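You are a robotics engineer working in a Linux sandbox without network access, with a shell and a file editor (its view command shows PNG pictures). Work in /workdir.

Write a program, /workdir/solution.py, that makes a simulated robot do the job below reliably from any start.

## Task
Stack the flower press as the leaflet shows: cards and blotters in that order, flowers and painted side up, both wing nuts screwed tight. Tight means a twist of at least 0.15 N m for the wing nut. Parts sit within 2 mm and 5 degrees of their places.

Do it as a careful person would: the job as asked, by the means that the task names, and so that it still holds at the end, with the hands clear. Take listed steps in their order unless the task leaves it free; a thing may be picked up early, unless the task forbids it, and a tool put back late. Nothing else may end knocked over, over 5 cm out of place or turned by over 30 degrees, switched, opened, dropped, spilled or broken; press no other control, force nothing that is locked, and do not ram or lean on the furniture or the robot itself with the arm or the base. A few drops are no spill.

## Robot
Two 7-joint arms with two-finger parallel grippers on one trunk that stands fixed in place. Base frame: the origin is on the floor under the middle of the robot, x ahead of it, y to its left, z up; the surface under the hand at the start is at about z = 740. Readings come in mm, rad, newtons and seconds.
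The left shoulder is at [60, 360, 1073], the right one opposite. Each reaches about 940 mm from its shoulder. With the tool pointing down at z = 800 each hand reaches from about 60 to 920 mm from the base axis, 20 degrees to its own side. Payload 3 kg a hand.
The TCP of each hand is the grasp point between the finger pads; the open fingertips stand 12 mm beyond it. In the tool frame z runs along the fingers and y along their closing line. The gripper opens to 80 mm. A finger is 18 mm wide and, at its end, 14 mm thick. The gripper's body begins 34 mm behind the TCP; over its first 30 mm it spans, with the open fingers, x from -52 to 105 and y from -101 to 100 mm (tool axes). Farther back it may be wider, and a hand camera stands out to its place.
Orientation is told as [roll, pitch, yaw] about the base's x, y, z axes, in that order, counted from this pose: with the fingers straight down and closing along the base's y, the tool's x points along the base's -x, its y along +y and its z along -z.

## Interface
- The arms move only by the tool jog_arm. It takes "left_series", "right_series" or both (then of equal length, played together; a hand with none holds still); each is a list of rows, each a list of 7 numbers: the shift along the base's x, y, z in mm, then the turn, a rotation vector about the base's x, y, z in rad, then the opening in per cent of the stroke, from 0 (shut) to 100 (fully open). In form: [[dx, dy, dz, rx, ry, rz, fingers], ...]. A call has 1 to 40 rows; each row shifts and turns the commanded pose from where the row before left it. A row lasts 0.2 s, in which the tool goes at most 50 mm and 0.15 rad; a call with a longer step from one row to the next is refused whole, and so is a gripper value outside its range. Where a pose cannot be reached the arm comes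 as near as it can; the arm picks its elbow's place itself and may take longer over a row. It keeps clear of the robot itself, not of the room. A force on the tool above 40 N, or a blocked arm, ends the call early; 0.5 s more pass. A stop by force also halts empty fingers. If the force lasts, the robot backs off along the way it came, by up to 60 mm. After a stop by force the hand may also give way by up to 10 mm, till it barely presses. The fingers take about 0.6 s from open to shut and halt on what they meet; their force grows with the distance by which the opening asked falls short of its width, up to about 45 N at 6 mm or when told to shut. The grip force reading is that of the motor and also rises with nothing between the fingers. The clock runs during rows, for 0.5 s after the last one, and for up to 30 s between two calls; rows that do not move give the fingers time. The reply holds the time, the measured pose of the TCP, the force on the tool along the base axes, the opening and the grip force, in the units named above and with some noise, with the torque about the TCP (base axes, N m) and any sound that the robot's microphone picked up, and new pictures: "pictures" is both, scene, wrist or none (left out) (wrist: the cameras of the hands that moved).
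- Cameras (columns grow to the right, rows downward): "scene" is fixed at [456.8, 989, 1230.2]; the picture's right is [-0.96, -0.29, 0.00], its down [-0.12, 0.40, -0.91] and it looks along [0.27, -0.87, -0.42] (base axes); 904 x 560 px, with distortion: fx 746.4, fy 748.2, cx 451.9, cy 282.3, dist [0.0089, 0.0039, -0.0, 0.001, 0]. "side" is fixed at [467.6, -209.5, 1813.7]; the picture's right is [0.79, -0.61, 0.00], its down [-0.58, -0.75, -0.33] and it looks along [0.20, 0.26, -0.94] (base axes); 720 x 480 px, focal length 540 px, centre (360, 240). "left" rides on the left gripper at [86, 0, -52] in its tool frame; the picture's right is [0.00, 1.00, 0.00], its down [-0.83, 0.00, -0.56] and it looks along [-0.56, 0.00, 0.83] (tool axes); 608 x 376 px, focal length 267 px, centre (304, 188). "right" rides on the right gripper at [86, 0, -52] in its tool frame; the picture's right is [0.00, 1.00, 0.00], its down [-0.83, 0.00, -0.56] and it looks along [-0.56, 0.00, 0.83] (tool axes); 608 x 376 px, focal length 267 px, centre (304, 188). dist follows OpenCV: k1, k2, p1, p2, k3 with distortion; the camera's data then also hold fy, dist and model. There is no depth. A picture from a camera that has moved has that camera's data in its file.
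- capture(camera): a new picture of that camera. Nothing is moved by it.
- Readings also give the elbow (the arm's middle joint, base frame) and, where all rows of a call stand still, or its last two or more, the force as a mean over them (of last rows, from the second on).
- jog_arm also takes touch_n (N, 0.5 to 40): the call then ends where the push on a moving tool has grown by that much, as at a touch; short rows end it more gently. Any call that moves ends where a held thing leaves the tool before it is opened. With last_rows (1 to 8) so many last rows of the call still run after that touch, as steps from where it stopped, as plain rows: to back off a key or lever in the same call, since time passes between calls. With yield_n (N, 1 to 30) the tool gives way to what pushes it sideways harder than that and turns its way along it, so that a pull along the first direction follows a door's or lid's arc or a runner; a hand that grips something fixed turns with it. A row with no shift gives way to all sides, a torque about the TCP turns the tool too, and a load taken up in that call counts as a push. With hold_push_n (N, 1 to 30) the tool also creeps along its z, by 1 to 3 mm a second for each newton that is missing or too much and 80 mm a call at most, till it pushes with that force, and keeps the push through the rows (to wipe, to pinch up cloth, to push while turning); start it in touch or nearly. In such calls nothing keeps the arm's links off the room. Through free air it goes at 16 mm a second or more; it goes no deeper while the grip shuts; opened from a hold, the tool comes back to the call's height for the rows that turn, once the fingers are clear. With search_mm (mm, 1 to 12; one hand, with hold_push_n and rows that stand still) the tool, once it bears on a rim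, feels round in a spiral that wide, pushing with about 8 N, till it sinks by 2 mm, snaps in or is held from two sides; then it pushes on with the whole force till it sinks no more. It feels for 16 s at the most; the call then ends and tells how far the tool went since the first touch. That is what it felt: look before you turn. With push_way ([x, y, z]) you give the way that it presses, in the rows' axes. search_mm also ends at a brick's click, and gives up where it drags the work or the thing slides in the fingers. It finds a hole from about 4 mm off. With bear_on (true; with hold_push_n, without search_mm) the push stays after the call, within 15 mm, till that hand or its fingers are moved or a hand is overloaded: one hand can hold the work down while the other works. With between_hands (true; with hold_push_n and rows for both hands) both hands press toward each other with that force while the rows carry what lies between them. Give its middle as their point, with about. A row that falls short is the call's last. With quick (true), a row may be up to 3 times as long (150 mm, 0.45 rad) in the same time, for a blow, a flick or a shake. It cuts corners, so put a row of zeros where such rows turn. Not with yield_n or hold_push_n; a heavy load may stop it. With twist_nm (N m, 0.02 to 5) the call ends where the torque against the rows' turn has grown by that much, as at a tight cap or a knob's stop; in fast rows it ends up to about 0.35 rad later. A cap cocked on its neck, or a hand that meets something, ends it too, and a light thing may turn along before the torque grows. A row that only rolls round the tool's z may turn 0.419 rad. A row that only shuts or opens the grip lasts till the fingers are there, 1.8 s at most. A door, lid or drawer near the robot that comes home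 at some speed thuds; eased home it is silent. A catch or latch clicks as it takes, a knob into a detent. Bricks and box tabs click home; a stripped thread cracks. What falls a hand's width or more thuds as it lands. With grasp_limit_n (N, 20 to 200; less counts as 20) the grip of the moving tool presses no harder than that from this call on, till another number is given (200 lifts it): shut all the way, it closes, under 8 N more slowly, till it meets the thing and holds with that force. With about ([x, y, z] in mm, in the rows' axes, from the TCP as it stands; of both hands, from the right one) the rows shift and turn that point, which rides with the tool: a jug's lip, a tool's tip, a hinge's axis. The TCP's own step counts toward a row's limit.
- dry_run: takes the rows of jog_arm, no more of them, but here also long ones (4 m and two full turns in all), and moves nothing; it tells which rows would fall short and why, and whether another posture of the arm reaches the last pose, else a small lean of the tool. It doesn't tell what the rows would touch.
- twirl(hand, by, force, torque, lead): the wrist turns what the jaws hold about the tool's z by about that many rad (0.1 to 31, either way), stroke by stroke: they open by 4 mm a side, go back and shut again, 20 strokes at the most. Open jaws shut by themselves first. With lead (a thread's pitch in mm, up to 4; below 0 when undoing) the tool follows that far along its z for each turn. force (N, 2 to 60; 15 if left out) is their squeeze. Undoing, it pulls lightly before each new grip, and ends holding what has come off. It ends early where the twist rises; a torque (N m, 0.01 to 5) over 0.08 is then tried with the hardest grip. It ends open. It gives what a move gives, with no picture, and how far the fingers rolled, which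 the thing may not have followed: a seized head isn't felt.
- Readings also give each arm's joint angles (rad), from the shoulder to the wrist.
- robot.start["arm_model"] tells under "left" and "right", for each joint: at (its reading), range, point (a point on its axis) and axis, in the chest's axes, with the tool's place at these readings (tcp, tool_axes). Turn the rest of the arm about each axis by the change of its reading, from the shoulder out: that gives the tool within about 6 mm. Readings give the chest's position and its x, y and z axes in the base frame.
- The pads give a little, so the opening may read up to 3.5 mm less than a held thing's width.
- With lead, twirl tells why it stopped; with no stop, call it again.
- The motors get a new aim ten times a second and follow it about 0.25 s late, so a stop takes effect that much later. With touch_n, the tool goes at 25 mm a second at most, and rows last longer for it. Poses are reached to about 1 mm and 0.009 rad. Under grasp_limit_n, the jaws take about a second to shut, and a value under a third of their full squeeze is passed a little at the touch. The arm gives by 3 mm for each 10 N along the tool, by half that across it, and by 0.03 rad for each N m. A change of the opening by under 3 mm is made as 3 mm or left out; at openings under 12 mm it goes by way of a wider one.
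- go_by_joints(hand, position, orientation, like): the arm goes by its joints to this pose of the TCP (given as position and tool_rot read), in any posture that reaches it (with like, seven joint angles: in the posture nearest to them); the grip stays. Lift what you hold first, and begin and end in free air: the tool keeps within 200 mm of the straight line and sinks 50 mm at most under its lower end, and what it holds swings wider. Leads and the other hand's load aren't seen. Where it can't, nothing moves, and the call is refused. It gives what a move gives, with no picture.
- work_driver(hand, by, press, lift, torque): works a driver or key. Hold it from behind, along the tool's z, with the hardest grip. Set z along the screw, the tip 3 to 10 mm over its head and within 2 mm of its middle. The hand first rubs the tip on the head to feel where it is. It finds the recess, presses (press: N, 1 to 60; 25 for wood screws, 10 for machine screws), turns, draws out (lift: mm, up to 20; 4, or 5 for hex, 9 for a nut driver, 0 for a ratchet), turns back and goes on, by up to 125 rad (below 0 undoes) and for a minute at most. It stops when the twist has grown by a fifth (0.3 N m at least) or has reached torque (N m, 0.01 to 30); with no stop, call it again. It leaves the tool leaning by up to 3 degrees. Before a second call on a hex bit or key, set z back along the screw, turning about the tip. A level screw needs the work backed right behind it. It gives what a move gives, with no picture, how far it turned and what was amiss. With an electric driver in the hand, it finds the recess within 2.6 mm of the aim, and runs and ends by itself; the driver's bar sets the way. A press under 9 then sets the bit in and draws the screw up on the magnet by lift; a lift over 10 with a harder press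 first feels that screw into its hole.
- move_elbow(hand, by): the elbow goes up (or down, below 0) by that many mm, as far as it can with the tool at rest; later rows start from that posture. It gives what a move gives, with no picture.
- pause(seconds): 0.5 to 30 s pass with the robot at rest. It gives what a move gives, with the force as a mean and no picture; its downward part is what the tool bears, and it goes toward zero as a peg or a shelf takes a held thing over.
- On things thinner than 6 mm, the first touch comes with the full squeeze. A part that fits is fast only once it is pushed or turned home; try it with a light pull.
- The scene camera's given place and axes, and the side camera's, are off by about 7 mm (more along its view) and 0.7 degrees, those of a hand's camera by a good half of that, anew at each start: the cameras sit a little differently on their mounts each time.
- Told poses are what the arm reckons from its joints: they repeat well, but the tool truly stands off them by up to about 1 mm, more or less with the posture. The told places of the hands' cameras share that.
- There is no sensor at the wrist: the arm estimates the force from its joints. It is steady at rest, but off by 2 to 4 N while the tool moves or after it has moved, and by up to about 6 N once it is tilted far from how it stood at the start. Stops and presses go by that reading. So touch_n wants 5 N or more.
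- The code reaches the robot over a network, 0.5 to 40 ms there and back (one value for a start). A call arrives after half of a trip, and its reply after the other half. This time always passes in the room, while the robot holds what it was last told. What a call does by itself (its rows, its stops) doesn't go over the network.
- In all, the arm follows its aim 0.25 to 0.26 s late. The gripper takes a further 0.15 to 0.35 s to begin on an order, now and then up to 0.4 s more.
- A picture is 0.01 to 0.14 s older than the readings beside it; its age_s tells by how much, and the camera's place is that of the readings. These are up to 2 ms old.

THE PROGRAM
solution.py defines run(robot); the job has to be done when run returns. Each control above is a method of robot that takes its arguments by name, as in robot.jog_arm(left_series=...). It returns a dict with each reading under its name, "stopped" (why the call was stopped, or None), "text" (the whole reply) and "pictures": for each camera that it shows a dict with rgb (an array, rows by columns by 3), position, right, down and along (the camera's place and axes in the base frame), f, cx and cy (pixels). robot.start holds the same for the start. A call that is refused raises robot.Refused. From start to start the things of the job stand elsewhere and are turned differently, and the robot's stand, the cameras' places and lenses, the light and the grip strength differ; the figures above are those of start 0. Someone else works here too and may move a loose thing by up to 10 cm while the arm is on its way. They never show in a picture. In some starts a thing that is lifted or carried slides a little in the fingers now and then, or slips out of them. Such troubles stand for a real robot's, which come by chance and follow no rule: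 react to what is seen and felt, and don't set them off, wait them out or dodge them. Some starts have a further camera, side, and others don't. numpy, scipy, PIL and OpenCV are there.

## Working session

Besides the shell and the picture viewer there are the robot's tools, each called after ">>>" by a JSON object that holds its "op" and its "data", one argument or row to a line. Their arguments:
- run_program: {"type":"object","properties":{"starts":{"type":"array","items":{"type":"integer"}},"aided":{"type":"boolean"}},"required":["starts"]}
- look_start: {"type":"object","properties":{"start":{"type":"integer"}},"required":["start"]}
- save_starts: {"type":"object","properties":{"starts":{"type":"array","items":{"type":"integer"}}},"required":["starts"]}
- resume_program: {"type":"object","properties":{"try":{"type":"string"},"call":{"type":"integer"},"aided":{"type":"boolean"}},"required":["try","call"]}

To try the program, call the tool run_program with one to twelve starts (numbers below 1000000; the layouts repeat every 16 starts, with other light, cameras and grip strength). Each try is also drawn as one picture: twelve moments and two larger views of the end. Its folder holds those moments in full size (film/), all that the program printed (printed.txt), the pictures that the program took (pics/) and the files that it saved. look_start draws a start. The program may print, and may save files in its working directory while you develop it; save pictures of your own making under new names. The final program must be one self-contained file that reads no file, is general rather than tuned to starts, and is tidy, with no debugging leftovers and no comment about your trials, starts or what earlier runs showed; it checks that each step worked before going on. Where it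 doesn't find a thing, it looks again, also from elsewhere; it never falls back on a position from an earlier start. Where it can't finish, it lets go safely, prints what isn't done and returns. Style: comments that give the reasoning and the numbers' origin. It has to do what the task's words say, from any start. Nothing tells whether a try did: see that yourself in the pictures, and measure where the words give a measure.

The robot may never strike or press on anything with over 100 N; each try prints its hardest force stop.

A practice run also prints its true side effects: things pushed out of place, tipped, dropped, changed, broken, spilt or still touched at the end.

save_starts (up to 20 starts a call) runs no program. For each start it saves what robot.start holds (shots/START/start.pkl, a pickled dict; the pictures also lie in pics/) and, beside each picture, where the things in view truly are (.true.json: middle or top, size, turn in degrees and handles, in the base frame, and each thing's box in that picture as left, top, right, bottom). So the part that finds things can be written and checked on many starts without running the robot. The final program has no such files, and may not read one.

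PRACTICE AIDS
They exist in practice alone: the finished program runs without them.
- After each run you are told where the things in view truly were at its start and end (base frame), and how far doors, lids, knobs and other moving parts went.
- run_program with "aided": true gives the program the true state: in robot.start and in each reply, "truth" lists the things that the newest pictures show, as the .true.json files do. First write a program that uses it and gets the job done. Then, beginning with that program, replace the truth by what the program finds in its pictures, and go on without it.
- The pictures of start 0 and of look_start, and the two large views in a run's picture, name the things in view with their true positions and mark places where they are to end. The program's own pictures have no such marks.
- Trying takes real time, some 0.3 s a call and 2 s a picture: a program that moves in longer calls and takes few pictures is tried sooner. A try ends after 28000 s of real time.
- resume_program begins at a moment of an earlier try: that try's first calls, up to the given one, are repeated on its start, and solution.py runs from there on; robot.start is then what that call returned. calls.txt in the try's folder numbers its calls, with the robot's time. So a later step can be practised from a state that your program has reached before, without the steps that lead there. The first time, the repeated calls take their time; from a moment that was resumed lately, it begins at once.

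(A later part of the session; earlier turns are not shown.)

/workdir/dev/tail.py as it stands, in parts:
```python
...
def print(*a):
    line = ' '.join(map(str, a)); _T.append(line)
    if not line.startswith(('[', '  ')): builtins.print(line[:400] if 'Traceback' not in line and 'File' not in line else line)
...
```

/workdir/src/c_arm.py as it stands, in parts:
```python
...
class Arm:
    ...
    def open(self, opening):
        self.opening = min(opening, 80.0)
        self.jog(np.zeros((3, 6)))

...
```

```bash
cd /workdir && cat src/d_job.py
```

```text
# -------------------------------------------------------------------- the job

NUT_GRIP = 17.0     # the TCP's height over a nut's foot: the pads span the boss and the wings
FALLEN_GRIP = 14.5  # the same for a fallen nut, whose wing tips lie 2 to 6 mm over the table
# Openings that pass down beside a nut's boss, over its 34 mm wings, and round them as the hand turns.
OVER_BOSS, OVER_WINGS, ROUND_WINGS = 24.0, 42.0, 48.0
CARRY_Z = 822.0     # a sheet in hand then passes 18 mm over the bolts
# With the bolt's chamfer, a hole may be 1.5 mm off.  One that catches is tried so far across and along.
NUDGES = ((0, 0), (1.1, 0), (-1.1, 0), (0, 1), (0, -1))
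TRIES = 7


def on_rails(board, pose):
    return tilt_of(pose) < 0.03 and abs(pose[2, 3] - board.thick - RAILS) < 2


def grasp_of(arm, board, pose, grip):
    """The hand's pose for gripping a board by its long edges, at the place grip along it."""
    # The tips go 5 mm below the underside, so the board may slide a little and still be held.
    return arm.handy(pose) @ grip @ pose_at(z=TIPS - 5 - board.thick)


def off_the_table(hand, opening):
    """The hand's pose, raised as far as the fingertips need to miss the table."""
    return shifted(hand, z=max(0.0, TABLE + 0.2 - finger_points(hand, opening)[:, 2].min()))


class Job:
    def __init__(self, robot):
        replies = [robot.start]
        self.left, self.right = self.arms = [Arm(robot, replies, side) for side in ("left", "right")]
        self.busy = None      # the arm that is out over the table
        self.table = None     # the outline of the table's top
        self.leaflet = None
        self.press = None     # the base's pose, taken at the height of the bolts' tips
        self.sheets = []      # [board, pose] of the parts still to be stacked
        self.sheet = None     # the one of them that is being laid
        self.nuts = []        # where the loose nuts were seen last, the one being worked on first
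        self.stack = [BASE]
        self.held = None      # the pose, in the hand's axes, of the board in hand
        self.home = None      # where the sheet being laid may be put back
        self.lost = False     # whether the part being fitted has been in the hand already
        self.misses = 0       # how often in a row the fingers have missed that part
        self.caught = []      # the ends, as +1 or -1, at which it has caught on a bolt
        self.turned = 0.0     # how far the nut being screwed on has been turned
        self.tight = []       # the bolts, as +1 or -1 along the press, that are done

    def run(self):
        self.survey()
        self.retry("bring the base within reach", self.settle_base)
        for board in ORDER:
            self.lay(board)
        for end in (1, -1):
            self.turned, self.lost, self.misses = 0.0, False, 0
            self.retry("screw a wing nut on", self.fit_wing_nut, end)
            self.tight.append(end)

    def retry(self, what, step, *arguments):
        for again in range(TRIES):
            try:
                if again:
                    self.let_go()
                    self.ease_arms()
                return step(*arguments)
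            except Mishap as why:
                print(f"Trying again to {what}: {why}.")
        raise Trouble(f"could not {what}")

    # ---- moving about

    def use(self, arm):
        """Only one hand is over the table at a time; the other waits at its side."""
        if self.busy not in (arm, None):
            self.park(self.busy)
        self.busy = arm

    def park(self, arm):
        self.travel(arm, pose_at(430, 480 * arm.sign, 980, -arm.sign * np.pi / 2))

    def travel(self, arm, target, speed=220.0, within=3.0):
        """Go to a pose over the table without passing over the parts' tops or the leaflet."""
        low = min(target[2, 3], TRAVEL_Z)
        arm.rise(low)
        # A hand turning with a sheet in it sweeps 150 mm; sideways moves keep that much room.
        if self.leaflet is not None and arm.off(target) > 40:
            for pose in (arm.pose, target):
                over = into(self.leaflet, pose[:3, 3])[0] + 150 - (pose[2, 3] - TABLE) * LEAFLET_LEAN
                if over > 15:
                    arm.go(shifted(pose, *-over * self.leaflet[:2, 0]), speed, within=10)
        arm.go(target, speed, within)

    def let_go(self):
        """After a mishap: set down what may still be held, open and get clear."""
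        arm = self.busy
        if arm.opening == 0:
            if arm.width > 5 and arm.pose[2, 3] > TABLE + 30:
                arm.feel(at_height(arm.pose, TABLE + 18), speed=20)
            arm.open(arm.width + 14)
        arm.rise()

    def ease_arms(self):
        """Joints 1 and 3 may drift against each other till the first is at its end, 2.86 rad."""
        for arm in self.arms:
            if abs(arm.read("joint angles")[0]) > 2:
                self.use(arm)
                self.park(arm)  # there the hand has room to swing
                arm.unwind()

    @property
    def stack_top(self):
        # The blotters settle to 2.8 mm.
        return TABLE + sum(2.8 if board.thick == 3 else board.thick for board in self.stack)

    @property
    def other_sheets(self):
        return [sheet[1] for sheet in self.sheets if sheet is not self.sheet]

    def bolt(self, end):
        return self.press @ pose_at(end * BOLT_X)

    def in_leaflet(self, points, margin):
        """Which points are behind the leaflet's face, or within margin of it."""
        if self.leaflet is None:
            return np.zeros(np.shape(points)[:-1], bool)
        local = into(self.leaflet, points)
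        return ((local[..., 0] + margin > local[..., 2] * LEAFLET_LEAN)
                & (abs(local[..., 1]) < LEAFLET_HALF + margin))

    def hand_fits(self, pose, boxes=HAND_BOXES):
        """Whether the hand's boxes stay off the table, the leaflet, the press and the other nuts."""
        points = hand_points(pose)
        press = np.r_[box((-BOLT_X, BOLT_X), (0,), (0, -10, -20, -30, -40)),
                      box(np.linspace(-100, 100, 41), (-28, -9, 9, 28), (self.stack_top - BOLT_TOP,))]
        nuts = [level(nut, TABLE) for nut in self.nuts[1:]]
        nuts += [at_height(self.bolt(end), self.stack_top) for end in self.tight]
        things = [apply(self.press, press)] + [apply(nut, circle(17, NUT_HEIGHT, 8)) for nut in nuts]
        return (points[:, 2].min() > TABLE + 10 and not self.in_leaflet(points, 8).any()
                and hand_gap(pose, boxes, np.concatenate(things)) > 3)

    def on_table(self, pose, margin=0.0):
        return (cv2.pointPolygonTest(self.table, tuple(map(float, pose[:2, 3])), True) > margin
                and not self.in_leaflet(at_height(pose, TABLE)[:3, 3], 0))

    def nearest_arm(self, pose):
        return min(self.arms, key=lambda arm: arm.stretch(level(pose)))

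    # ---- the first look round

    def survey(self):
        for arm in self.arms:
            arm.opening = 80.0
            arm.go(pose_at(500, 50 + 270 * arm.sign, 1050))
        views = [arm.look() for arm in self.arms]
        self.take_stock(views)
        self.park(self.right)
        for arm in self.arms:
            # The sheets in the middle of this arm's range come first, the pale pansy last.
            sheets = sorted(self.sheets, key=lambda sheet: abs(arm.stretch(sheet[1]) - 600)
                            + 300 * (sheet[0] is PANSY))
            if not any(self.calibrate_camera(arm, *sheet) for sheet in sheets[:4]):
                raise Trouble(f"could not calibrate the {arm.side} camera")
        # The fingers hide the back of the table from the first two places, so the hand
        # now leans forward.  With the cameras true, the first pictures tell more, too.
        for x, y, lean in ((700, 120, 0.3), (700, 330, 0.3), (660, -100, 0.3), (450, 100, 0), (450, 480, 0)):
            views.append(self.look_down(self.nearest_arm(pose_at(x, y + 20)), x, y, lean=lean))
            self.take_stock(views)
            if self.leaflet is None:
                self.leaflet = spot_leaflet(views[-1], [pose for board, pose in self.sheets if board is TOP])
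            if len(self.sheets) == len(ORDER) and self.leaflet is not None:
                break
        if self.press is None:
            raise Trouble("could not find the base")
        for _, spot in sorted(chain(*map(spot_nuts, views)), key=lambda spot: -spot[0]):
            is_new = all(apart(spot, nut) > 25 for nut in self.nuts)
            if is_new and len(self.nuts) < 2 and self.may_be_nut(spot):
                self.nuts.append(spot)

    def look_down(self, arm, x, y, z=1030.0, lean=0.0):
        self.use(arm)
        arm.opening = 80.0
        self.travel(arm, arm.pulled_in(pose_at(x, y, z, pitch=-lean)))
        return arm.look()

    def take_stock(self, views):
        plan = whole_table()
        bare = self.bare_table(views, plan)
        _, labels, stats, _ = cv2.connectedComponentsWithStats(bare)
        top = labels == 1 + stats[1:, cv2.CC_STAT_AREA].argmax()
        self.table = cv2.convexHull(plan.xy[top].astype(np.float32))

        def best(board, count):
            spots = [(score, view, pose) for view in views
                     for score, pose in spot_boards(view, board, RAILS + board.thick, plan)
                     if score > 0.47 and self.on_table(pose, 10)]
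            kept = []
            for _, view, pose in sorted(spots, key=lambda spot: -spot[0]):
                if all((abs(into(other, pose[:3, 3])[:2]) > (150, 45)).any() for _, other in kept):
                    kept.append((view, pose))
            return kept[:count]

        self.sheets = [[board, pose] for board in (PANSY, FERN, DAISY, TOP) for _, pose in best(board, 1)]
        wood = best(CARD, 5)
        if wood:
            wood.sort(key=lambda spot: redness(*spot))
            self.press = level(wood[0][1], BOLT_TOP)
            self.sheets += [[CARD, pose] for _, pose in wood[1:]]

    def bare_table(self, views, plan, ignore=None):
        """1 where a view shows the bare table top and no view shows anything else.

        What lies within the hull of the points ignore counts as bare.
        """
        seen = []
        for view in views:
            image = view.likeness("table")
            if ignore is not None:
                fill(image, view.project(ignore), 1)
            seen.append(plan.of(view, image, TABLE, unseen=0.5))
        bare = np.uint8((np.max(seen, 0) > 0.6) & (np.min(seen, 0) > 0.3))
        return cv2.morphologyEx(bare, cv2.MORPH_CLOSE, np.ones((3, 3)))  # drops specks

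    def calibrate_camera(self, arm, board, guess):
        """Look at one sheet from five poses; says whether the views agree.

        Turning the hand shows where the camera sits, changing the height shows
        how it is tilted, and shifting sideways shows how it is turned.
        """
        self.use(arm)
        guess, told, views, poses = arm.handy(guess), arm.mount, [], []
        across = arm.sign * np.pi / 2  # turned by this, the camera is between the sheet and the robot
        for x, z, yaw in ((-40, 880, 0), (-15, 815, 0), (-50, 850, across), (50, 850, across),
                          (20, 835, 2 * across)):
            hands = (level(guess, z) @ pose_at(x, yaw=share * yaw) for share in (1, 0.85, 0.7))
            hand = next(filter(arm.reaches, hands), None)
            if hand is None:
                continue
            self.travel(arm, hand)
            views.append(arm.look())
            spots = spot_boards(views[-1], board, RAILS + board.thick, around(guess),
                                yaw_of(guess) + np.radians(np.arange(-12, 13, 2)))
            spots = [pose for _, pose in spots if apart(pose, guess) < 35]
            if not spots:
                return False
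            poses.append(fit_outline(views[-1], board_outline(board), spots[0],
                                     np.array([4, 4, 6, 0.03, 0.015, 0.015]), (16, 10, 6, 3, 2))[0])
            if len(poses) == 1:
                guess = poses[0]
        if len(views) > 3 and calibrate(arm, views, board, poses):
            return True
        arm.mount = told
        return False

    # ---- finding a board again

    def stand_off(self, arm):
        """The TCP's place along a board that brings the camera 15 mm short of the hole.

        So it sees the hole, and a bolt through it, even with the board in hand.
        """
        return pose_at(-BOLT_X - 15 - arm.mount[0, 3])

    def inspect(self, arm, board, guess, measure=measure_board):
        """Measure a board from straight above.  Gives its pose, or None."""
        self.use(arm)
        arm.opening = board.width + 14
        for _ in range(3):
            guess = arm.handy(guess)
            self.travel(arm, arm.pulled_in(level(guess, TRAVEL_Z) @ self.stand_off(arm)))
            pose = measure(arm.look(), board, guess)
            if pose is None or (apart(pose, guess) < 6 and abs(wrap(yaw_of(pose) - yaw_of(guess))) < 0.06):
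                break
            guess = pose
        return pose

    def sightings(self, arm, board, near, heights):
        """Rough poses of a board as seen from high up, first round the place near, then all over."""
        x, y = near[:2, 3]
        for eye_x, eye_y in ((x - 70, y), (500, 50 + 250 * arm.sign), (600, 50), (500, 50 - 250 * arm.sign)):
            eye = pose_at(eye_x, eye_y, 1000)
            looker = arm if arm.stretch(eye) < REACH + 60 else self.nearest_arm(eye)
            view = self.look_down(looker, *eye[:3, 3])
            spots = [(score - apart(pose, near) / 600, pose) for z in heights
                     for score, pose in spot_boards(view, board, z, Plan(eye_x + 120, eye_y, 300, 400, 3.0))
                     if self.on_table(pose, -20)]
            tried = []
            for _, guess in sorted(spots, key=lambda spot: -spot[0]):
                if len(tried) < 3 and all(apart(guess, other) > 30 for other in tried):
                    tried.append(guess)
                    yield guess

    def search(self, arm, board, near):
        """Look for a loose sheet; it may lie on the table, on a rest or on the press."""
        for guess in self.sightings(arm, board, near, (745, 765, 790)):
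            pose = self.inspect(self.arm_for(board, guess), board, guess)
            if pose is not None and self.is_loose(pose):
                return pose
        raise Mishap(f"the {board.name} is not to be seen")

    def measure_press(self, arm):
        """Find the press with this arm's own camera, from where it will lay a sheet.

        The arm's own errors are then the same in measuring and in laying.
        """
        top, was = self.stack[-1], at_height(self.press, self.stack_top)
        for guess in chain([was], self.sightings(arm, top, was, [self.stack_top])):
            # Nobody moves a thing by more than 100 mm.
            pose = self.inspect(arm, top, guess, measure_stack) if apart(guess, was) < 150 else None
            if pose is not None:
< truncated lines 309-319 >
...  arm.go(shifted(grasp, z=24), 120, within=0.8)
        arm.feel(grasp, speed=20)
        arm.grip(20)  # the lightest grip, so that a card doesn't buckle
        if abs(arm.width - board.width + 0.6) > 3:  # the pads give by 0.6 mm
            raise Mishap(f"the fingers missed the {board.name}")
        pose = arm.handy(pose)
        centred = pose @ pose_at(y=into(pose, arm.pose[:3, 3])[1])  # by the closing jaws
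        self.held = np.linalg.inv(arm.pose) @ centred

    def put_board(self, arm, board, place):
        """Put the board in hand down at the pose place."""
        hand = arm.handy(place) @ np.linalg.inv(self.held)
        self.travel(arm, at_height(hand, max(arm.pose[2, 3], hand[2, 3] + 10)), 120)
        arm.go(shifted(hand, z=8), 80)
        arm.feel(shifted(hand, z=0.5))
        arm.open(board.width + 14)
        arm.rise()

    def draw_in(self, arm, board, pose):
        """Slide a sheet that is out of reach nearer along its rails.

        It is gripped by its nearer end, which juts out over the rails, and
        the hand leans outward, which gains 3 mm of reach for each degree.
        """
        pose = arm.handy(level(pose))
        side = np.sign(np.sin(arm.bearing(pose) - yaw_of(pose)))  # the far edge, along its y
        inward, opening = -side * pose[:3, 1], board.width + 14
        end = min((pose @ pose_at(x, z=-board.thick / 2) for x in (-BOLT_X, BOLT_X)), key=arm.stretch)
        for lean in np.radians(np.arange(13)):
            hand = end @ pose_at(roll=side * lean) @ pose_at(z=TIPS - 5 - board.thick / 2)
            hand = hand @ pose_at(z=max(0.0, TABLE + 2 - finger_points(hand, opening)[:, 2].min()))
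            if arm.reaches(hand):
                break
        if not (arm.reaches(hand, spare=-10) and self.hand_fits(hand)):
            raise Trouble(f"the {board.name} is out of reach")
        pull = 20.0
        while arm.stretch(shifted(pose, *pull * inward)) > REACH - 15:
            pull += 5
        arm.opening = opening
        self.travel(arm, at_height(hand, TRAVEL_Z))
        arm.go(hand @ pose_at(z=24), 120, within=1.5)
        arm.feel(hand, speed=20)
        arm.grip(20)
        arm.feel(shifted(arm.pose, *pull * inward), speed=25, force=10)
        arm.open(opening)
        arm.rise()
        return shifted(pose, *pull * inward)

    # ---- the base

    def free_room(self, views, ignore):
        """A function that tells how far points are from anything but bare table."""
        plan = whole_table()
        bare = self.bare_table(views, plan, ignore)
        for pose in self.other_sheets:
            fill(bare, plan.index(apply(pose, box((-100, 100), (-28, 28), (0,)))), 0)
        bare[self.in_leaflet(np.dstack([plan.xy, np.full(bare.shape, TABLE)]), 0)] = 0
        room = cv2.distanceTransform(bare, cv2.DIST_L2, 5) * plan.cell

        def room_at(points):
            flat = plan.index(points).reshape(-1, points.shape[-2], 2)
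            return sample(room, flat, outside=0.0).min(1).reshape(points.shape[:-2])
        return room_at

    def workable(self, press):
        """Whether both hands can lay sheets here, and a hand can spin on each bolt."""
        press = level(press, TABLE + 25)
        bolts = [press @ pose_at(end * BOLT_X) for end in (1, -1)]
        return (all(arm.stretch(press) < REACH - 14 for arm in self.arms)
                and all(self.nearest_arm(bolt).stretch(bolt) < REACH - 20 for bolt in bolts)
                and not any(self.in_leaflet(at_height(bolt, BOLT_TOP + 35)[:3, 3], 130) for bolt in bolts))

    def settle_base(self):
        """Leave the base where it is if that will do; else shift it as little as will."""
        for _ in range(4):
            arm = self.nearest_arm(self.press)
            self.measure_press(arm)
            view = self.look_down(arm, self.press[0, 3] - 130, self.press[1, 3])
            base = apply(at_height(self.press, TABLE), box((-108, 108), (-38, 38), (0, BASE.thick)))
            site = self.choose_site(self.free_room([view], base))
            if site is None:
                return
            self.measure_press(arm)
            self.take_board(arm, BASE, at_height(self.press, self.stack_top), pose_at())
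            arm.go(shifted(arm.pose, z=24), 60)  # clear of the nuts
            hand = facing(at_height(site, self.stack_top), yaw_of(arm.pose)) @ np.linalg.inv(self.held)
            arm.go(shifted(hand, z=24), 80)
            self.press = site
            arm.go(shifted(hand, z=8), 60)
            arm.feel(hand)
            arm.open(BASE.width + 14)
            arm.rise()
        raise Trouble("found no good place for the base")

    def choose_site(self, room_at):
        """The nearest workable place with bare table round it; None if the base may stay."""
        rim = box(np.linspace(-100, 100, 11), (-30, 0, 30), (0,))
        fingers = box((-20, 0, 20), (-48, 48), (0,))
        if self.workable(self.press) and not any(
                (abs(into(self.press, nut[:3, 3])[:2]) < (40, 66)).all() for nut in self.nuts):
            return None
        steps = np.arange(-200, 201, 10.0)
        moves = sorted(box(steps, steps, np.radians(np.arange(-90, 91, 10))),
                       key=lambda move: np.hypot(*move[:2]) + 90 * abs(move[2]))
        for margin in (16, 8):
            for x, y, turn in moves:
                site = shifted(self.press, x, y) @ pose_at(yaw=turn)
                if (room_at(apply(site, rim)) > margin and room_at(apply(site, fingers)) > 4
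                        and all(self.workable(shifted(site, *nudge)) for nudge in ((6, 6), (6, -6)))):
                    return site
        raise Trouble("found no free place for the base")

    # ---- the sheets

    def lay(self, board):
        choices = [sheet for sheet in self.sheets if sheet[0] is board]
        if not choices:
            arm = self.left if board is CARD else self.right
            choices = [[board, self.retry(f"find the {board.name}", self.search, arm, board,
                                          pose_at(700, 50 + 300 * arm.sign))]]
            self.sheets += choices
        self.sheet = sheet = min(choices, key=lambda sheet: sheet[1][0, 3])
        self.home, self.lost, self.caught = sheet[1], False, []
        self.retry(f"lay the {board.name}", self.try_to_lay, sheet)
        self.sheets = [other for other in self.sheets if other is not sheet]
        self.stack.append(board)

    def is_loose(self, pose):
        """Whether a board is something else than the top of the stack."""
        return apart(pose, self.press) > 3 or pose[2, 3] > self.stack_top + 1.8

    def is_seated(self, arm, board):
        """Whether the sheet is seen on top of the stack, with a bolt through its hole."""
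        place = at_height(self.press, self.stack_top + board.thick)
        return self.inspect(arm, board, place, measure_stack) is not None

    def locate_sheet(self, sheet):
        """Measure the sheet where it was, or wherever it has got to.  Gives the arm over it."""
        board, guess = sheet
        pose = self.inspect(self.arm_for(board, guess), board, guess)
        if pose is None or not self.is_loose(pose):
            pose = self.search(self.busy, board, guess)
        sheet[1] = pose
        return self.busy

    def arm_for(self, board, pose):
        arm = self.left if board is CARD else self.right
        return arm if arm.stretch(level(pose)) < REACH - 10 else self.nearest_arm(pose)

    def free_grips(self, arm, board, pose):
        """The places along a sheet where it can be gripped as it lies, those with most room first."""
        others = self.other_sheets + [at_height(self.press, self.stack_top)]
        found = []
        for grip in [self.stand_off(arm)] + [pose_at(along) for along in (40, -45, 80, -80)]:
            hand = grasp_of(arm, board, pose, grip)
            tips = finger_points(hand, board.width + 14)
            local = np.concatenate([into(other, tips) for other in others])
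            depth = ((97, 27) - abs(local[:, :2])).min(1)  # how far a tip is over another board
            # What the tips land on must leave them at least a millimetre of the sheet's edge.
            short = max(TABLE - tips[:, 2].min(), -local[depth > 0, 2].min(initial=0.0))
            if (short < board.thick + 4 and arm.stretch(hand) <= REACH
                    and self.hand_fits(shifted(hand, z=short))):
                found.append((max(depth.max(), 0), grip))
        return [grip for _, grip in sorted(found, key=lambda entry: entry[0])]

    def drag_clear(self, arm, board, pose):
        """Draw a fallen sheet away from what it leans on, with the shut fingertips on top of it.

        They bear on the upper edge of a leaning sheet; lower down they would
        only jam its foot and slide off.  Gives where it should then lie.
        """
        view = self.look_down(arm, pose[0, 3] - 90, pose[1, 3])
        room_at = self.free_room([view], apply(pose, box((-105, 105), (-35, 35), (0, -board.thick))))
        flat = level(pose, TABLE + board.thick)
        rim = apply(flat, box(np.linspace(-97, 97, 9), (-27, 27), (0,)))[:, None]

        def merit(way):
            """In mm: the room round the sheet afterward, how far it goes downhill, and any lack of reach."""
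            return (np.minimum(room_at(rim + way), 25).mean() + way @ pose[:3, 2]
                    - max(arm.stretch(shifted(flat, *way)) + 15 - REACH, 0))

        way = max(circle(50, 0), key=merit)
        uphill = np.interp(pose[2, 1], (-0.2, 0.2), (-18, 18))
        turns = np.radians((0, 30, -30, 60, -60, 90, -90, 130, -130))
        for along, turn in product((0, 40, -40, 70, -70), turns):
            start = pose_at(*apply(pose, (along, uphill, 0)) + (0, 0, TIPS), arm.mid_yaw(pose) + turn)
            low = at_height(start, flat[2, 3] + TIPS)
            if all(arm.reaches(hand) and self.hand_fits(hand)
                   for hand in (start, shifted(low, *way / 2), shifted(low, *way))):
                break
        else:
            raise Mishap(f"there is no room to get at the {board.name}")
        arm.opening = 0.0
        self.travel(arm, at_height(start, TRAVEL_Z))
        arm.go(shifted(start, z=18), 80)
        arm.feel(shifted(low, z=-2))
        arm.jog([(*way / 20, 0, 0, 0)] * 20, hold_push_n=6)
        arm.rise()
        return shifted(flat, *way)

    def recover(self, sheet):
        """Find a sheet that has fallen or slid; unless it can be laid from there, put it back on its rest."""
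        board = sheet[0]
        for _ in range(4):
            arm = self.locate_sheet(sheet)
            grips = self.free_grips(arm, *sheet)[self.misses:2]  # each miss rules out the best one
            if grips:
                break
            sheet[1], self.misses = self.drag_clear(arm, *sheet), 0
        else:
            raise Mishap(f"the {board.name} can't be got at")
        awkward = apart(sheet[1], self.press) < 190 or not on_rails(*sheet)
        astray = awkward and apart(sheet[1], self.home) > 30
        if astray or apart(grips[0], self.stand_off(arm)) > 0:
            self.carry(arm, sheet, grips[0], self.put_board, self.home)
            sheet[1] = self.home

    def try_to_lay(self, sheet):
        board = sheet[0]
        if self.lost:
            # The sheet has been in the hand, and may now be on the press or hide it.
            if apart(sheet[1], self.press) < 40 and self.is_seated(self.busy, board):
                return
            self.recover(sheet)
        arm = self.arm_for(board, sheet[1])
        self.measure_press(arm)
        if self.locate_sheet(sheet) is not arm:
            raise Mishap(f"the {board.name} has moved")
        if not arm.reaches(arm.handy(level(sheet[1])) @ self.stand_off(arm)):
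            self.home = sheet[1] = self.draw_in(arm, *sheet)
            self.locate_sheet(sheet)
        self.carry(arm, sheet, self.stand_off(arm), self.thread)
        sheet[1] = at_height(self.press, self.stack_top + board.thick)
        if not self.is_seated(arm, board):
            raise Mishap(f"the {board.name} doesn't lie flat on the stack")

    def carry(self, arm, sheet, grip, step, *arguments):
        """Take the sheet up and do step with it.

        If that fails with the sheet still in hand, it goes back to its rest;
        if it has fallen, it is to be looked for under the hand.
        """
        board, self.lost = sheet[0], True
        self.misses += 1
        self.take_board(arm, *sheet, grip)
        self.misses = 0
        try:
            arm.rise(CARRY_Z, 60)
            try:
                step(arm, board, *arguments)
            except Mishap:
                if arm.opening == 0 and arm.width > board.width - 5:
                    arm.rise(CARRY_Z, 40)
                    self.put_board(arm, board, self.home)
                raise
        except Mishap:
            sheet[1] = level(arm.pose @ self.held, RAILS + board.thick)
            raise

    def thread(self, arm, board):
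        """Bring the held sheet's holes over the bolts, lower it down them and let it go."""
        press = arm.handy(self.press)

        def hand_for(underside, nudge=np.eye(4)):
            return at_height(press, underside + board.thick) @ nudge @ np.linalg.inv(self.held)

        self.travel(arm, at_height(hand_for(BOLT_TOP), CARRY_Z), 150)
        for _ in NUDGES:
            held = measure_held(arm.look(), board, self.held)
            if held is None:
                raise Mishap("it can't be measured in the hand")
            self.held = held
            if tilt_of(self.held) > 0.07:  # to level it, the camera would have to dip onto a bolt
                raise Mishap("it hangs askew in the fingers")
            across, along = NUDGES[len(self.caught) % len(NUDGES)]
            nudge = pose_at(along, across / 2, yaw=across * sum(self.caught[-1:]) / (2 * BOLT_X))
            arm.go(hand_for(BOLT_TOP + 4, nudge), 60, within=0.4)
            touched = arm.feel(shifted(arm.pose, z=-12), speed=8)
            view = arm.look()
            now, _ = fit_outline(view, board_outline(board), view.hand @ self.held,
                                 IN_HAND * (0.1, 1, 1, 1, 1, 1), (22, 14, 8, 4, 2.5, 2))
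            # A hole that missed its bolt tips the sheet or pushes it up in the fingers.
            holes = apply(now, [(-BOLT_X, 0, -board.thick), (BOLT_X, 0, -board.thick)])
            if holes[:, 2].max() < BOLT_TOP - (2.5 if touched else 4):
                break
            self.caught.append(1 if holes[1, 2] > holes[0, 2] else -1)
            arm.go(shifted(arm.pose, z=BOLT_TOP + 8 - holes[:, 2].min()), 40)
        else:
            raise Mishap("its holes don't go over the bolts")
        # The fingers are as far apart as the sheets below are wide, so they stop above them.
        lowest = min(holes[:, 2].min(), arm.pose[2, 3] - TIPS)
        arm.feel(shifted(arm.pose, z=self.stack_top + 1.5 - lowest), speed=22, force=8)
        arm.open(board.width + 10)
        arm.rise()
```

```bash
cd /workdir && cat src/e_nuts.py
```

```text
    # ---- the wing nuts

    def may_be_nut(self, spot):
        """Whether a brass-coloured spot is on the table, and not a flower on a sheet."""
        return self.on_table(spot) and not any(
            (abs(into(sheet, spot[:3, 3])[:2]) < (100, 30)).all() for _, sheet in self.sheets)

    def find_nut(self, end):
        """A loose nut's pose, its shape (STANDING or FALLEN), and a view of the table round it."""
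        self.nuts.sort(key=lambda nut: apart(nut, self.bolt(end)))
        places = [(*nut[:2, 3], 945) for nut in self.nuts] + list(box((500, 700), (50, 330, -230), (1000,)))
        for x, y, z in places:
            place = pose_at(x, y)
            view = self.look_down(self.nearest_arm(place), min(x - 10, 760), y, z)
            # A nut may have fallen on the top board.  Wood and flowers overlap with one by 0.45 or less.
            fits = [measure_nut(view, spot) for z in (TABLE, self.stack_top) for _, spot in spot_nuts(view, z)
                    if self.is_borne(spot) and self.may_be_nut(spot) and not self.is_fitted(view, spot)]
            found = [fit for fit in fits if fit[2] > 0.52 and self.is_borne(fit[0])]
            self.nuts = [other for other in self.nuts if apart(other, place) > 1]
            if found:
                nut, shape, _ = max(found, key=lambda fit: fit[2] - min(apart(fit[0], place), 60) / 400)
                self.nuts = [nut] + [other for other in self.nuts if apart(other, nut) > 30]
                return nut, shape, view
        raise Mishap("no loose wing nut is to be seen")

    def is_borne(self, nut):
        """Whether a nut's height suits its place: on the stack within its rim, else on the table."""
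        return (abs(into(self.press, nut[:3, 3])[:2]) < (100, 28)).all() == (nut[2, 3] > TABLE)

    def is_fitted(self, view, spot):
        """Whether a brass spot is one of the nuts that are on their bolts already."""
        eye = view.eye[:3, 3]
        ray = apply(spot, (0, 0, 9)) - eye
        fitted = (at_height(self.bolt(end), self.stack_top + 10)[:3, 3] for end in self.tight)
        return any(np.linalg.norm(np.cross(ray, nut - eye)) < 18 * np.linalg.norm(ray) for nut in fitted)

    def nut_grasps(self, nut, arms, opening=OVER_BOSS, height=NUT_GRIP, turns=(0,), leans=(0,)):
        """(arm, hand pose) for all grasps of the nut that are in reach and hit nothing."""
        for lean in np.radians(leans):
            for turn in np.radians(turns):
                for arm in sorted(arms, key=lambda arm: arm.stretch(nut)):
                    ahead = arm.handy(level(nut) @ pose_at(yaw=turn))
                    for hand in (ahead, ahead @ pose_at(yaw=np.pi)):
                        # A leaning hand takes the nut nearer the fingertips, which keeps those off the table.
                        hand = hand @ pose_at(10 * np.sin(lean), z=height + 2 * abs(lean), pitch=lean)
                        if arm.reaches(hand, -12 * abs(lean)) and self.hand_fits(hand, with_fingers(opening)):
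                            yield arm, hand

    def righting_grasps(self, nut, arms):
        """The same for a fallen nut, taken by its wing tips with the camera leaning down over them."""
        hand = nut @ pose_at(-7.5, z=FALLEN_GRIP + 0.8, pitch=-0.25)
        return [(arm, hand) for arm in sorted(arms, key=lambda arm: arm.stretch(hand))
                if arm.reaches(hand) and self.hand_fits(hand, with_fingers(OVER_WINGS))]

    def perch(self, arm):
        """A hand pose, tipped by 75 degrees, that stands such a nut on the top board; or None.

        Only there is the nut high enough for the hand's body to miss the
        table.  The hand leans sideways to the arm, which lifts the wrist.
        """
        spots = apply(at_height(self.press, self.stack_top), box((0, 20, -20, 40, -40), (0, 14, -14), (0,)))
        turns = sorted(np.r_[-156:-65:6, 66:127:6], key=lambda turn: abs(turn + 110))  # what the wrist allows
        for turn in np.radians(turns):
            for spot in spots:
                hand = pose_at(*spot, arm.bearing(self.press) + arm.sign * turn)
                hand = hand @ pose_at(6, z=17.5, pitch=np.radians(75))
                if (arm.stretch(hand) < REACH - 15 and self.hand_fits(hand, with_fingers(OVER_WINGS))
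                        and not self.in_leaflet(apply(hand, (0, 0, WRIST_BACK)), 100)):
                    return hand
        return None

    def room_round(self, nut, views):
        return self.free_room(views, apply(nut, np.r_[circle(22, 0), circle(22, NUT_HEIGHT)]))

    def free_grasp(self, nut, view, opening, grasps):
        """The first of the grasps that leaves room for the open fingers, or (None, None).

        Each miss rules out two more, as a grasp and its reverse put the fingers in the same places.
        """
        room_at = self.room_round(nut, [view])
        free = ((arm, hand) for arm, hand in grasps
                if nut[2, 3] > TABLE or room_at(finger_points(hand, opening)) > 0)
        return next(islice(free, 2 * self.misses, None), (None, None))

    def stack_hides(self, nut, eye):
        """Whether the stack, or a rim of 12 mm round it, stands between the eye and a nut on the table."""
        ray = np.linspace(eye[:3, 3], apply(nut, (0, 0, 5)), 30)
        sight = into(at_height(self.press, self.stack_top), ray)
        return ((abs(sight[:, :2]) < (112, 42)).all(1) & (sight[:, 2] < 0)).any()

    def take_nut(self, arm, nut, shape, hand, opening):
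        """Look at the nut from just above the grasp, correct the grasp by that, and grip."""
        self.use(arm)
        arm.opening = 60.0
        self.travel(arm, at_height(hand, TRAVEL_Z))
        if self.hand_fits(shifted(hand, z=36), with_fingers(arm.opening)):
            arm.go(shifted(hand, z=36), 120)
        if not self.stack_hides(nut, arm.pose @ arm.mount):
            seen, overlap = fit_nut(arm.look(), shape, nut)
            if overlap < 0.45 or apart(seen, nut) > 6:
                raise Mishap("the nut is not where it was")
            hand = seen @ np.linalg.inv(nut) @ hand
        arm.opening = opening
        arm.go(shifted(hand, z=18), 60, within=0.4)
        self.misses += 1
        if shape is STANDING:
            arm.feel(shifted(arm.pose, z=-18), speed=20)
        else:  # its wing tips lie so low that the fingertips must go down till they touch
            arm.feel(shifted(arm.pose, z=-22), speed=6, force=5)
        if arm.pose[2, 3] > hand[2, 3] + 6:  # there the pads would only pinch its top
            raise Mishap("the fingers have landed on something")
        arm.grip(30)
        if not 8 < arm.width < 37:  # from its boss to the span of its wings, give or take 3 mm
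            raise Mishap("the fingers missed the nut")
        self.misses = 0

    def fetch_nut(self, nut, shape, view, wanted):
        """Shift a nut by any grasp that can be had, to a place where wanted(pose) gives a grasp."""
        turns, leans = (0, 15, -15, 90, 30, -30, 75, -75, 45, -45, 60, -60), (0, 8, -8, 16, 22, 28, 32, 36)
        height = NUT_GRIP if shape is STANDING else FALLEN_GRIP
        grasps = self.nut_grasps(nut, self.arms, OVER_WINGS, height, turns, leans)
        arm, hand = self.free_grasp(nut, view, OVER_WINGS, grasps)
        if arm is None:
            self.misses = 0
            raise Mishap("there is no room to take the nut")
        # The closing pads swing wings that are a little off into line, and else pinch their tips.
        off = wrap(yaw_of(hand) - yaw_of(nut), np.pi)
        held = nut @ pose_at(yaw=off if abs(off) < 0.93 else 0.0)
        room_at = self.room_round(nut, [view, self.look_down(arm, 540, (nut[1, 3] + self.press[1, 3]) / 2)])

        def moved(pose, move):
            """The pose after the nut's move: a shift by x, y, z and a turn."""
            return shifted(nut, *move[:3]) @ pose_at(yaw=move[3]) @ np.linalg.inv(nut) @ pose

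        def fits(move):
            return (room_at(nut[None, :3, 3] + move[:3]) > 38
                    and arm.reaches(moved(hand, move))
                    and self.hand_fits(moved(hand, move), with_fingers(ROUND_WINGS))
                    and all(any(wanted(moved(held, move + (x, y, 0, yaw))))
                            for x, y, yaw in box((-8, 8), (-8, 8), (-0.3, 0.3))))

        steps = np.arange(-300, 301, 15.0)
        moves = np.insert(box(steps, steps, (0, 0.8, -0.8)), 2, TABLE - nut[2, 3], axis=1)
        moves = sorted(moves, key=lambda move: np.hypot(*move[:2]) + 150 * abs(move[3]))  # the least first
        move = next(filter(fits, moves), None)
        if move is None:
            raise Mishap("there is no free place for the nut")
        self.take_nut(arm, nut, shape, hand, OVER_WINGS)
        hand, way = arm.pose, np.linspace(0, move, 20)
        # Where nothing is in the way it skims the table, so that a slip leaves it standing.
        skim = (room_at(nut[:3, 3] + way[:, :3]) > 25
                and all(self.hand_fits(moved(hand, step), with_fingers(arm.width)) for step in way))
        high, there = hand[2, 3] + 5 if skim else TRAVEL_Z, moved(hand, move)
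        arm.go(at_height(hand, high), 60)
        arm.go(at_height(there, high), 80)
        arm.go(shifted(there, z=5), 60)
        arm.feel(there, speed=8)
        arm.open(ROUND_WINGS)
        arm.rise()
        self.nuts[0] = there

    def right_nut(self, arm, nut, hand):
        """Stand a fallen nut on the top board.

        The hand turns it back to 20 or 25 degrees from upright; it settles on its flange from up to 45.
        """
        there = self.perch(arm)
        self.take_nut(arm, nut, FALLEN, hand, OVER_WINGS)
        arm.rise(880, 60)
        arm.go(at_height(there, 880), 120)
        arm.go(shifted(there, z=12), 60, within=0.8)
        arm.feel(shifted(there, z=-3), speed=6, force=5)
        arm.open(OVER_WINGS)
        arm.rise(880)
        self.nuts[0] = there

    def fit_wing_nut(self, end):
        arm = self.nearest_arm(self.bolt(end))
        self.measure_press(arm)
        nut = self.nut_on_bolt(arm, end) if self.lost else None
        if nut is None:
            self.turned = 0.0
            arm = self.bring_nut(end)
            nut = self.nut_on_bolt(arm, end)
        if nut is None:
            raise Mishap("the nut has not stayed on the bolt")
        self.screw_down(arm, nut)

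    def bring_nut(self, end):
        """Take a loose nut and start it on the bolt.  Gives the arm that did it."""
        bolt = self.bolt(end)
        arms = [arm for arm in self.arms if arm.stretch(bolt) < REACH - 20] or [self.nearest_arm(bolt)]
        for _ in range(6):
            nut, shape, view = self.find_nut(end)
            if shape is STANDING:
                opening, wanted = OVER_BOSS, partial(self.nut_grasps, arms=arms)
            else:
                able = [arm for arm in self.arms if self.perch(arm) is not None]
                opening, wanted = OVER_WINGS, partial(self.righting_grasps, arms=able)
            arm, hand = self.free_grasp(nut, view, opening, wanted(nut))
            if arm is None:
                self.fetch_nut(nut, shape, view, wanted)
            elif shape is FALLEN:
                self.right_nut(arm, nut, hand)
            else:
                break
        else:
            raise Mishap("the nut can't be taken squarely")
        self.take_nut(arm, nut, STANDING, hand, OVER_BOSS)
        taken, self.lost = arm.pose, True
        try:
            self.start_nut(arm, end)
        except Mishap:
            if arm.opening == 0 and arm.width > 2:  # still in hand: back to where it stood
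                self.travel(arm, at_height(taken, TRAVEL_Z), 150)
                arm.go(shifted(taken, z=12), 80)
                arm.feel(taken)
                arm.open(OVER_BOSS)
            self.nuts[0] = arm.pose
            raise
        del self.nuts[0]
        return arm

    def start_nut(self, arm, end):
        """Set the nut in hand on the bolt's tip and give it its first half turn."""
        # From this yaw either wrist can turn half round, and looking across the arm needs no more reach.
        over = pose_at(*self.bolt(end)[:3, 3], arm.bearing(self.bolt(end)) + np.pi / 2)
        arm.rise(speed=60)
        self.travel(arm, at_height(over, TRAVEL_Z) @ pose_at(-arm.mount[0, 3] - 22), 150)
        view = arm.look()
        top, quality = fit_outline(view, board_outline(TOP), at_height(self.press, self.stack_top), LYING)
        if quality < 0.55 or apart(top, self.press) > 6:
            raise Mishap("the press is not where it was")
        hole = level(top, BOLT_TOP) @ pose_at(end * BOLT_X)
        tip = scan_bolt(view, hole, 7, 1.0, 1.0)
        over[:3, 3] = (hole[:3, 3] + tip) / 2
        # The jaws centre the nut sideways, so it is likelier to be off along the wings.
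        for x, y in ((0, 0), (1.4, 0), (-1.4, 0), (0, 1.3), (0, -1.3), (2.8, 0), (-2.8, 0),
                     (1.4, 1.3), (1.4, -1.3), (-1.4, 1.3), (-1.4, -1.3)):
            hand = over @ pose_at(x, y, NUT_GRIP)
            arm.go(shifted(hand, z=6), 60, within=0.4)
            arm.feel(shifted(arm.pose, z=-12.5), speed=6, force=5)
            if hand[2, 3] - arm.pose[2, 3] > 2.4:  # the bore takes the tip 4 mm deep; a miss stays on top
                break
        else:
            raise Mishap("the nut doesn't go on the bolt")
        self.turn_nut(arm, np.pi, 0.2, push=6)

    def turn_nut(self, arm, angle, step, push, **options):
        """Turn the nut clockwise, pushing down, and let it go.  Says whether it resisted."""
        if push > 10:
            arm.bear_down(push)
        count, start = int(np.ceil(angle / step)), yaw_of(arm.pose)
        stopped = arm.jog([(0, 0, 0, 0, 0, -angle / count)] * count, hold_push_n=push, **options)
        self.turned += (start - yaw_of(arm.pose) + 0.1) % (2 * np.pi) - 0.1
        arm.open(ROUND_WINGS)
        if not stopped:  # pushing has left the arm's aim too low, by 0.85 mm for each newton
            arm.jog([(0, 0, 0.85 * push, 0, 0, 0)])
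        return "torque" in (stopped or "")

    def nut_on_bolt(self, arm, end):
        """The pose of the nut on this bolt, or None."""
        bolt = self.bolt(end)
        arm.opening = 60.0
        self.travel(arm, pose_at(*bolt[:2, 3], TRAVEL_Z, arm.bearing(bolt) - np.pi / 2) @ pose_at(50))
        nut, overlap = fit_nut(arm.look(), STANDING, at_height(bolt, self.nut_foot), ALL_ROUND[:12])
        return nut if overlap > 0.5 and apart(nut, bolt) < 6 else None

    @property
    def nut_foot(self):
        """A nut catches 6 turns, of 1 mm each, over the finished stack."""
        return self.stack_top + max(6.0 - self.turned / (2 * np.pi), 0.0)

    def screw_down(self, arm, nut):
        """Run the nut down in half turns and tighten it.

        Nothing holds the press but its friction on the table, about 0.6, so near
        the seat the hand bears down with 23 N, which holds 0.8 N m, and turns
        slowly till the twist has grown by 0.35 N m.  That is the 0.15 N m asked
        for and twice the reading's scatter.  Short strokes follow, and three
        more of them must end the same way; or seven more, if the nut has not
        yet had the six turns that bring it to the board.
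        """
        middle, wings, stops = arm.bearing(nut), yaw_of(nut), 0
        while self.turned < 18 * np.pi:  # three turns more than it should need
            # The wrist turns from 90 degrees left of the bearing to 90 degrees right of it.
            ahead = (wings - middle + np.radians(70)) % np.pi - np.radians(70)
            hand = pose_at(*nut[:2, 3], self.nut_foot + NUT_GRIP, middle + ahead)
            arm.opening = ROUND_WINGS
            if apart(arm.pose, hand) > 10:
                arm.go(at_height(hand, TRAVEL_Z))
            else:
                arm.roll_back(hand)
            arm.go(hand, 60, within=0.7)
            near_seat = self.turned > 8.3 * np.pi  # under two turns to go
            arm.grip(200 if near_seat else 30)
            if abs(arm.width - 11.2) > 3:  # the boss is 11.8 mm wide, and the pads give a little
                raise Mishap("the fingers missed the nut's boss")
            angle, step = (0.5, 0.06) if stops else (min(ahead + np.pi / 2, np.pi), 0.08)
            if near_seat:
                resisted = self.turn_nut(arm, angle, step, push=23, twist_nm=0.35)
            else:
                resisted = self.turn_nut(arm, angle, 0.2, push=6)
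            stops = stops + 1 if resisted else max(stops - 1, 0)
            if stops >= (4 if self.turned > 12.2 * np.pi else 8):
                arm.rise()
                return
            wings = yaw_of(arm.pose) + 0.08 * resisted  # a tight nut lags behind the soft pads
        raise Trouble("a wing nut turns without getting tight")

    def leave(self):
        """Let go of whatever is held and draw the hand back, high over the table's near edge."""
        if self.busy is not None:
            self.let_go()
            self.look_down(self.busy, 480, 0 if self.press is None else self.press[1, 3])


def run(robot):
    job = Job(robot)
    try:
        job.run()
        print("The press is stacked and both wing nuts are tight.")
    except Exception as why:  # whatever went wrong, the hand must still let go and get clear
        left = [board.name for board in ORDER[len(job.stack) - 1:]] + ["wing nut"] * (2 - len(job.tight))
        print(f"Stopped: {why}.  Not done: {', '.join(left)}.")
    try:
        job.leave()
    except (Mishap, robot.Refused) as why:
        print(f"The hand could not be taken away: {why}.")
```

```bash
cd /workdir && python3 - <<'E'
import pickle
L=pickle.load(open('runs/050_start127/log.pkl','rb'))
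for n,kw,r in L:
    print(n, {k:(v if k not in('left_series','right_series') else len(v)) for k,v in kw.items()}, r.get('right_joint angles'), r.get('right_elbow'), r.get('right_position'), r.get('stopped'))
print([r['text'][:600] for n,kw,r in L if n=='go_by_joints'])
E
```

```text
start {} [2.784, -1.056, -2.107, 1.663, -1.031, 1.063, 1.073] [362.1, -397.2, 1192.0] [655.7, -57.1, 835.0] None
capture {'camera': 'left'} None None None None
capture {'camera': 'right'} None None None None
jog_arm {'right_series': 13} [1.021, -1.164, -1.25, 2.599, -1.094, 1.382, -1.077] [-20.1, -639.9, 1222.1] [430.3, -478.5, 979.8] None
go_by_joints {'hand': 'right', 'position': [430.3, -478.5, 979.8], 'orientation': [-0.002, 0.004, 1.576], 'like': [0.04, -0.009, 0.01, 2.327, 0.0, 0.824, 0.051]} [0.997, -1.108, -1.241, 2.604, -1.061, 1.335, -1.098] [-20.9, -629.9, 1238.0] [429.9, -478.5, 980.0] None
jog_arm {'right_series': 13} [2.81, -1.026, -2.143, 1.662, -0.991, 1.044, 1.052] [360.3, -389.9, 1199.2] [655.4, -55.5, 835.3] None
capture {'camera': 'right'} None None None None
['time_s: 667.3\nleft_position: [429.8, 480.1, 979.8]\nleft_tool_rot: [0.002, 0.003, -1.571]\nleft_contact_force: [-0.7, 1.2, -0.5]\nleft_wrist_torque: [-0.24, -0.12, -0.15]\nleft_grip_width: 47.9\nleft_grasp_force: 0.1\nleft_joint angles: [-0.103, -0.358, -0.218, 2.7, -0.11, 0.792, -1.801]\nleft_elbow: [23.2, 373.9, 1397.1]\nright_position: [429.9, -478.5, 980.0]\nright_tool_rot: [0.0, 0.005, 1.574]\nright_contact_force: [1.5, 0.6, 0.3]\nright_wrist_torque: [-0.15, 0.07, 0.01]\nright_grip_width: 69.5\nright_grasp_force: 0.0\nright_joint angles: [0.997, -1.108, -1.241, 2.604, -1.061, 1.335, -1.098]\nright_elbow']
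```

```bash
cd /workdir && python3 - <<'E'
import pickle,glob,numpy as np
# how far does the elbow wander in ordinary runs
for d in sorted(glob.glob('runs/04[0-5]_start*')):
    try: L=pickle.load(open(d+'/log.pkl','rb'))
    except Exception as e: continue
    out=[]
    for s in('left','right'):
        q=np.array([r[s+'_joint angles'] for n,k,r in L if r.get(s+'_joint angles')])
        e=np.array([r[s+'_elbow'] for n,k,r in L if r.get(s+'_elbow')])
        out.append('%s j1 %.2f j2 %.2f elbz %.0f'%(s[0],abs(q[:,0]).max(),abs(q[:,1]).max(),e[:,2].min()))
    print(d[5:],len(L),*out)
E
```

```text
040_start100 581 l j1 0.89 j2 1.24 elbz 1097 r j1 1.28 j2 1.36 elbz 1069
040_start101 535 l j1 0.83 j2 1.29 elbz 1087 r j1 1.06 j2 1.31 elbz 1083
040_start102 534 l j1 0.96 j2 1.05 elbz 1171 r j1 1.24 j2 1.33 elbz 1080
040_start103 526 l j1 0.78 j2 1.01 elbz 1172 r j1 1.20 j2 1.12 elbz 1145
040_start96 582 l j1 0.86 j2 1.22 elbz 1108 r j1 1.22 j2 1.25 elbz 1106
040_start97 580 l j1 1.00 j2 0.97 elbz 1186 r j1 1.23 j2 1.19 elbz 1121
040_start98 526 l j1 0.77 j2 1.03 elbz 1173 r j1 1.01 j2 1.11 elbz 1148
040_start99 538 l j1 0.89 j2 1.04 elbz 1162 r j1 1.12 j2 1.19 elbz 1119
041_start104 521 l j1 0.85 j2 1.22 elbz 1113 r j1 1.22 j2 1.08 elbz 1160
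041_start105 524 l j1 0.86 j2 1.19 elbz 1118 r j1 1.35 j2 1.13 elbz 1141
041_start106 609 l j1 0.73 j2 1.19 elbz 1114 r j1 1.45 j2 1.25 elbz 1111
041_start107 566 l j1 1.17 j2 1.10 elbz 1149 r j1 2.79 j2 1.31 elbz 1114
041_start108 603 l j1 0.92 j2 1.44 elbz 1041 r j1 1.21 j2 1.13 elbz 1145
041_start109 611 l j1 0.99 j2 0.98 elbz 1181 r j1 1.27 j2 1.26 elbz 1095
041_start110 547 l j1 0.85 j2 1.17 elbz 1125 r j1 1.37 j2 1.09 elbz 1165
041_start111 595 l j1 1.09 j2 1.20 elbz 1113 r j1 2.81 j2 1.44 elbz 1076
042_start112 499 l j1 0.81 j2 1.23 elbz 1102 r j1 1.26 j2 1.26 elbz 1103
042_start113 496 l j1 0.90 j2 0.96 elbz 1188 r j1 1.31 j2 1.22 elbz 1116
042_start114 517 l j1 0.74 j2 1.02 elbz 1174 r j1 1.04 j2 1.10 elbz 1152
042_start115 548 l j1 0.79 j2 1.04 elbz 1162 r j1 1.20 j2 1.22 elbz 1114
042_start116 607 l j1 0.86 j2 1.24 elbz 1097 r j1 1.28 j2 1.38 elbz 1066
042_start117 545 l j1 0.81 j2 1.29 elbz 1086 r j1 1.09 j2 1.32 elbz 1082
042_start118 494 l j1 0.89 j2 1.00 elbz 1176 r j1 1.26 j2 1.33 elbz 1083
042_start119 564 l j1 0.83 j2 1.01 elbz 1173 r j1 1.17 j2 1.11 elbz 1145
043_start120 572 l j1 0.90 j2 1.33 elbz 1083 r j1 2.15 j2 1.08 elbz 1160
043_start121 551 l j1 0.74 j2 1.18 elbz 1120 r j1 1.33 j2 1.12 elbz 1141
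043_start122 537 l j1 0.81 j2 1.19 elbz 1115 r j1 1.16 j2 1.24 elbz 1114
043_start123 511 l j1 1.16 j2 1.09 elbz 1152 r j1 2.80 j2 1.31 elbz 1114
043_start124 675 l j1 0.89 j2 1.45 elbz 1036 r j1 1.30 j2 1.24 elbz 1110
043_start125 542 l j1 0.99 j2 0.98 elbz 1182 r j1 1.43 j2 1.28 elbz 1089
043_start126 531 l j1 0.87 j2 1.17 elbz 1125 r j1 1.36 j2 1.09 elbz 1165
043_start127 572 l j1 0.76 j2 1.20 elbz 1113 r j1 2.81 j2 1.45 elbz 1075
045_start116 579 l j1 1.04 j2 1.25 elbz 1094 r j1 1.06 j2 1.37 elbz 1069
045_start132 564 l j1 1.12 j2 1.24 elbz 1097 r j1 1.29 j2 1.35 elbz 1073
045_start15620 581 l j1 2.32 j2 1.26 elbz 1092 r j1 1.18 j2 1.39 elbz 1065
```

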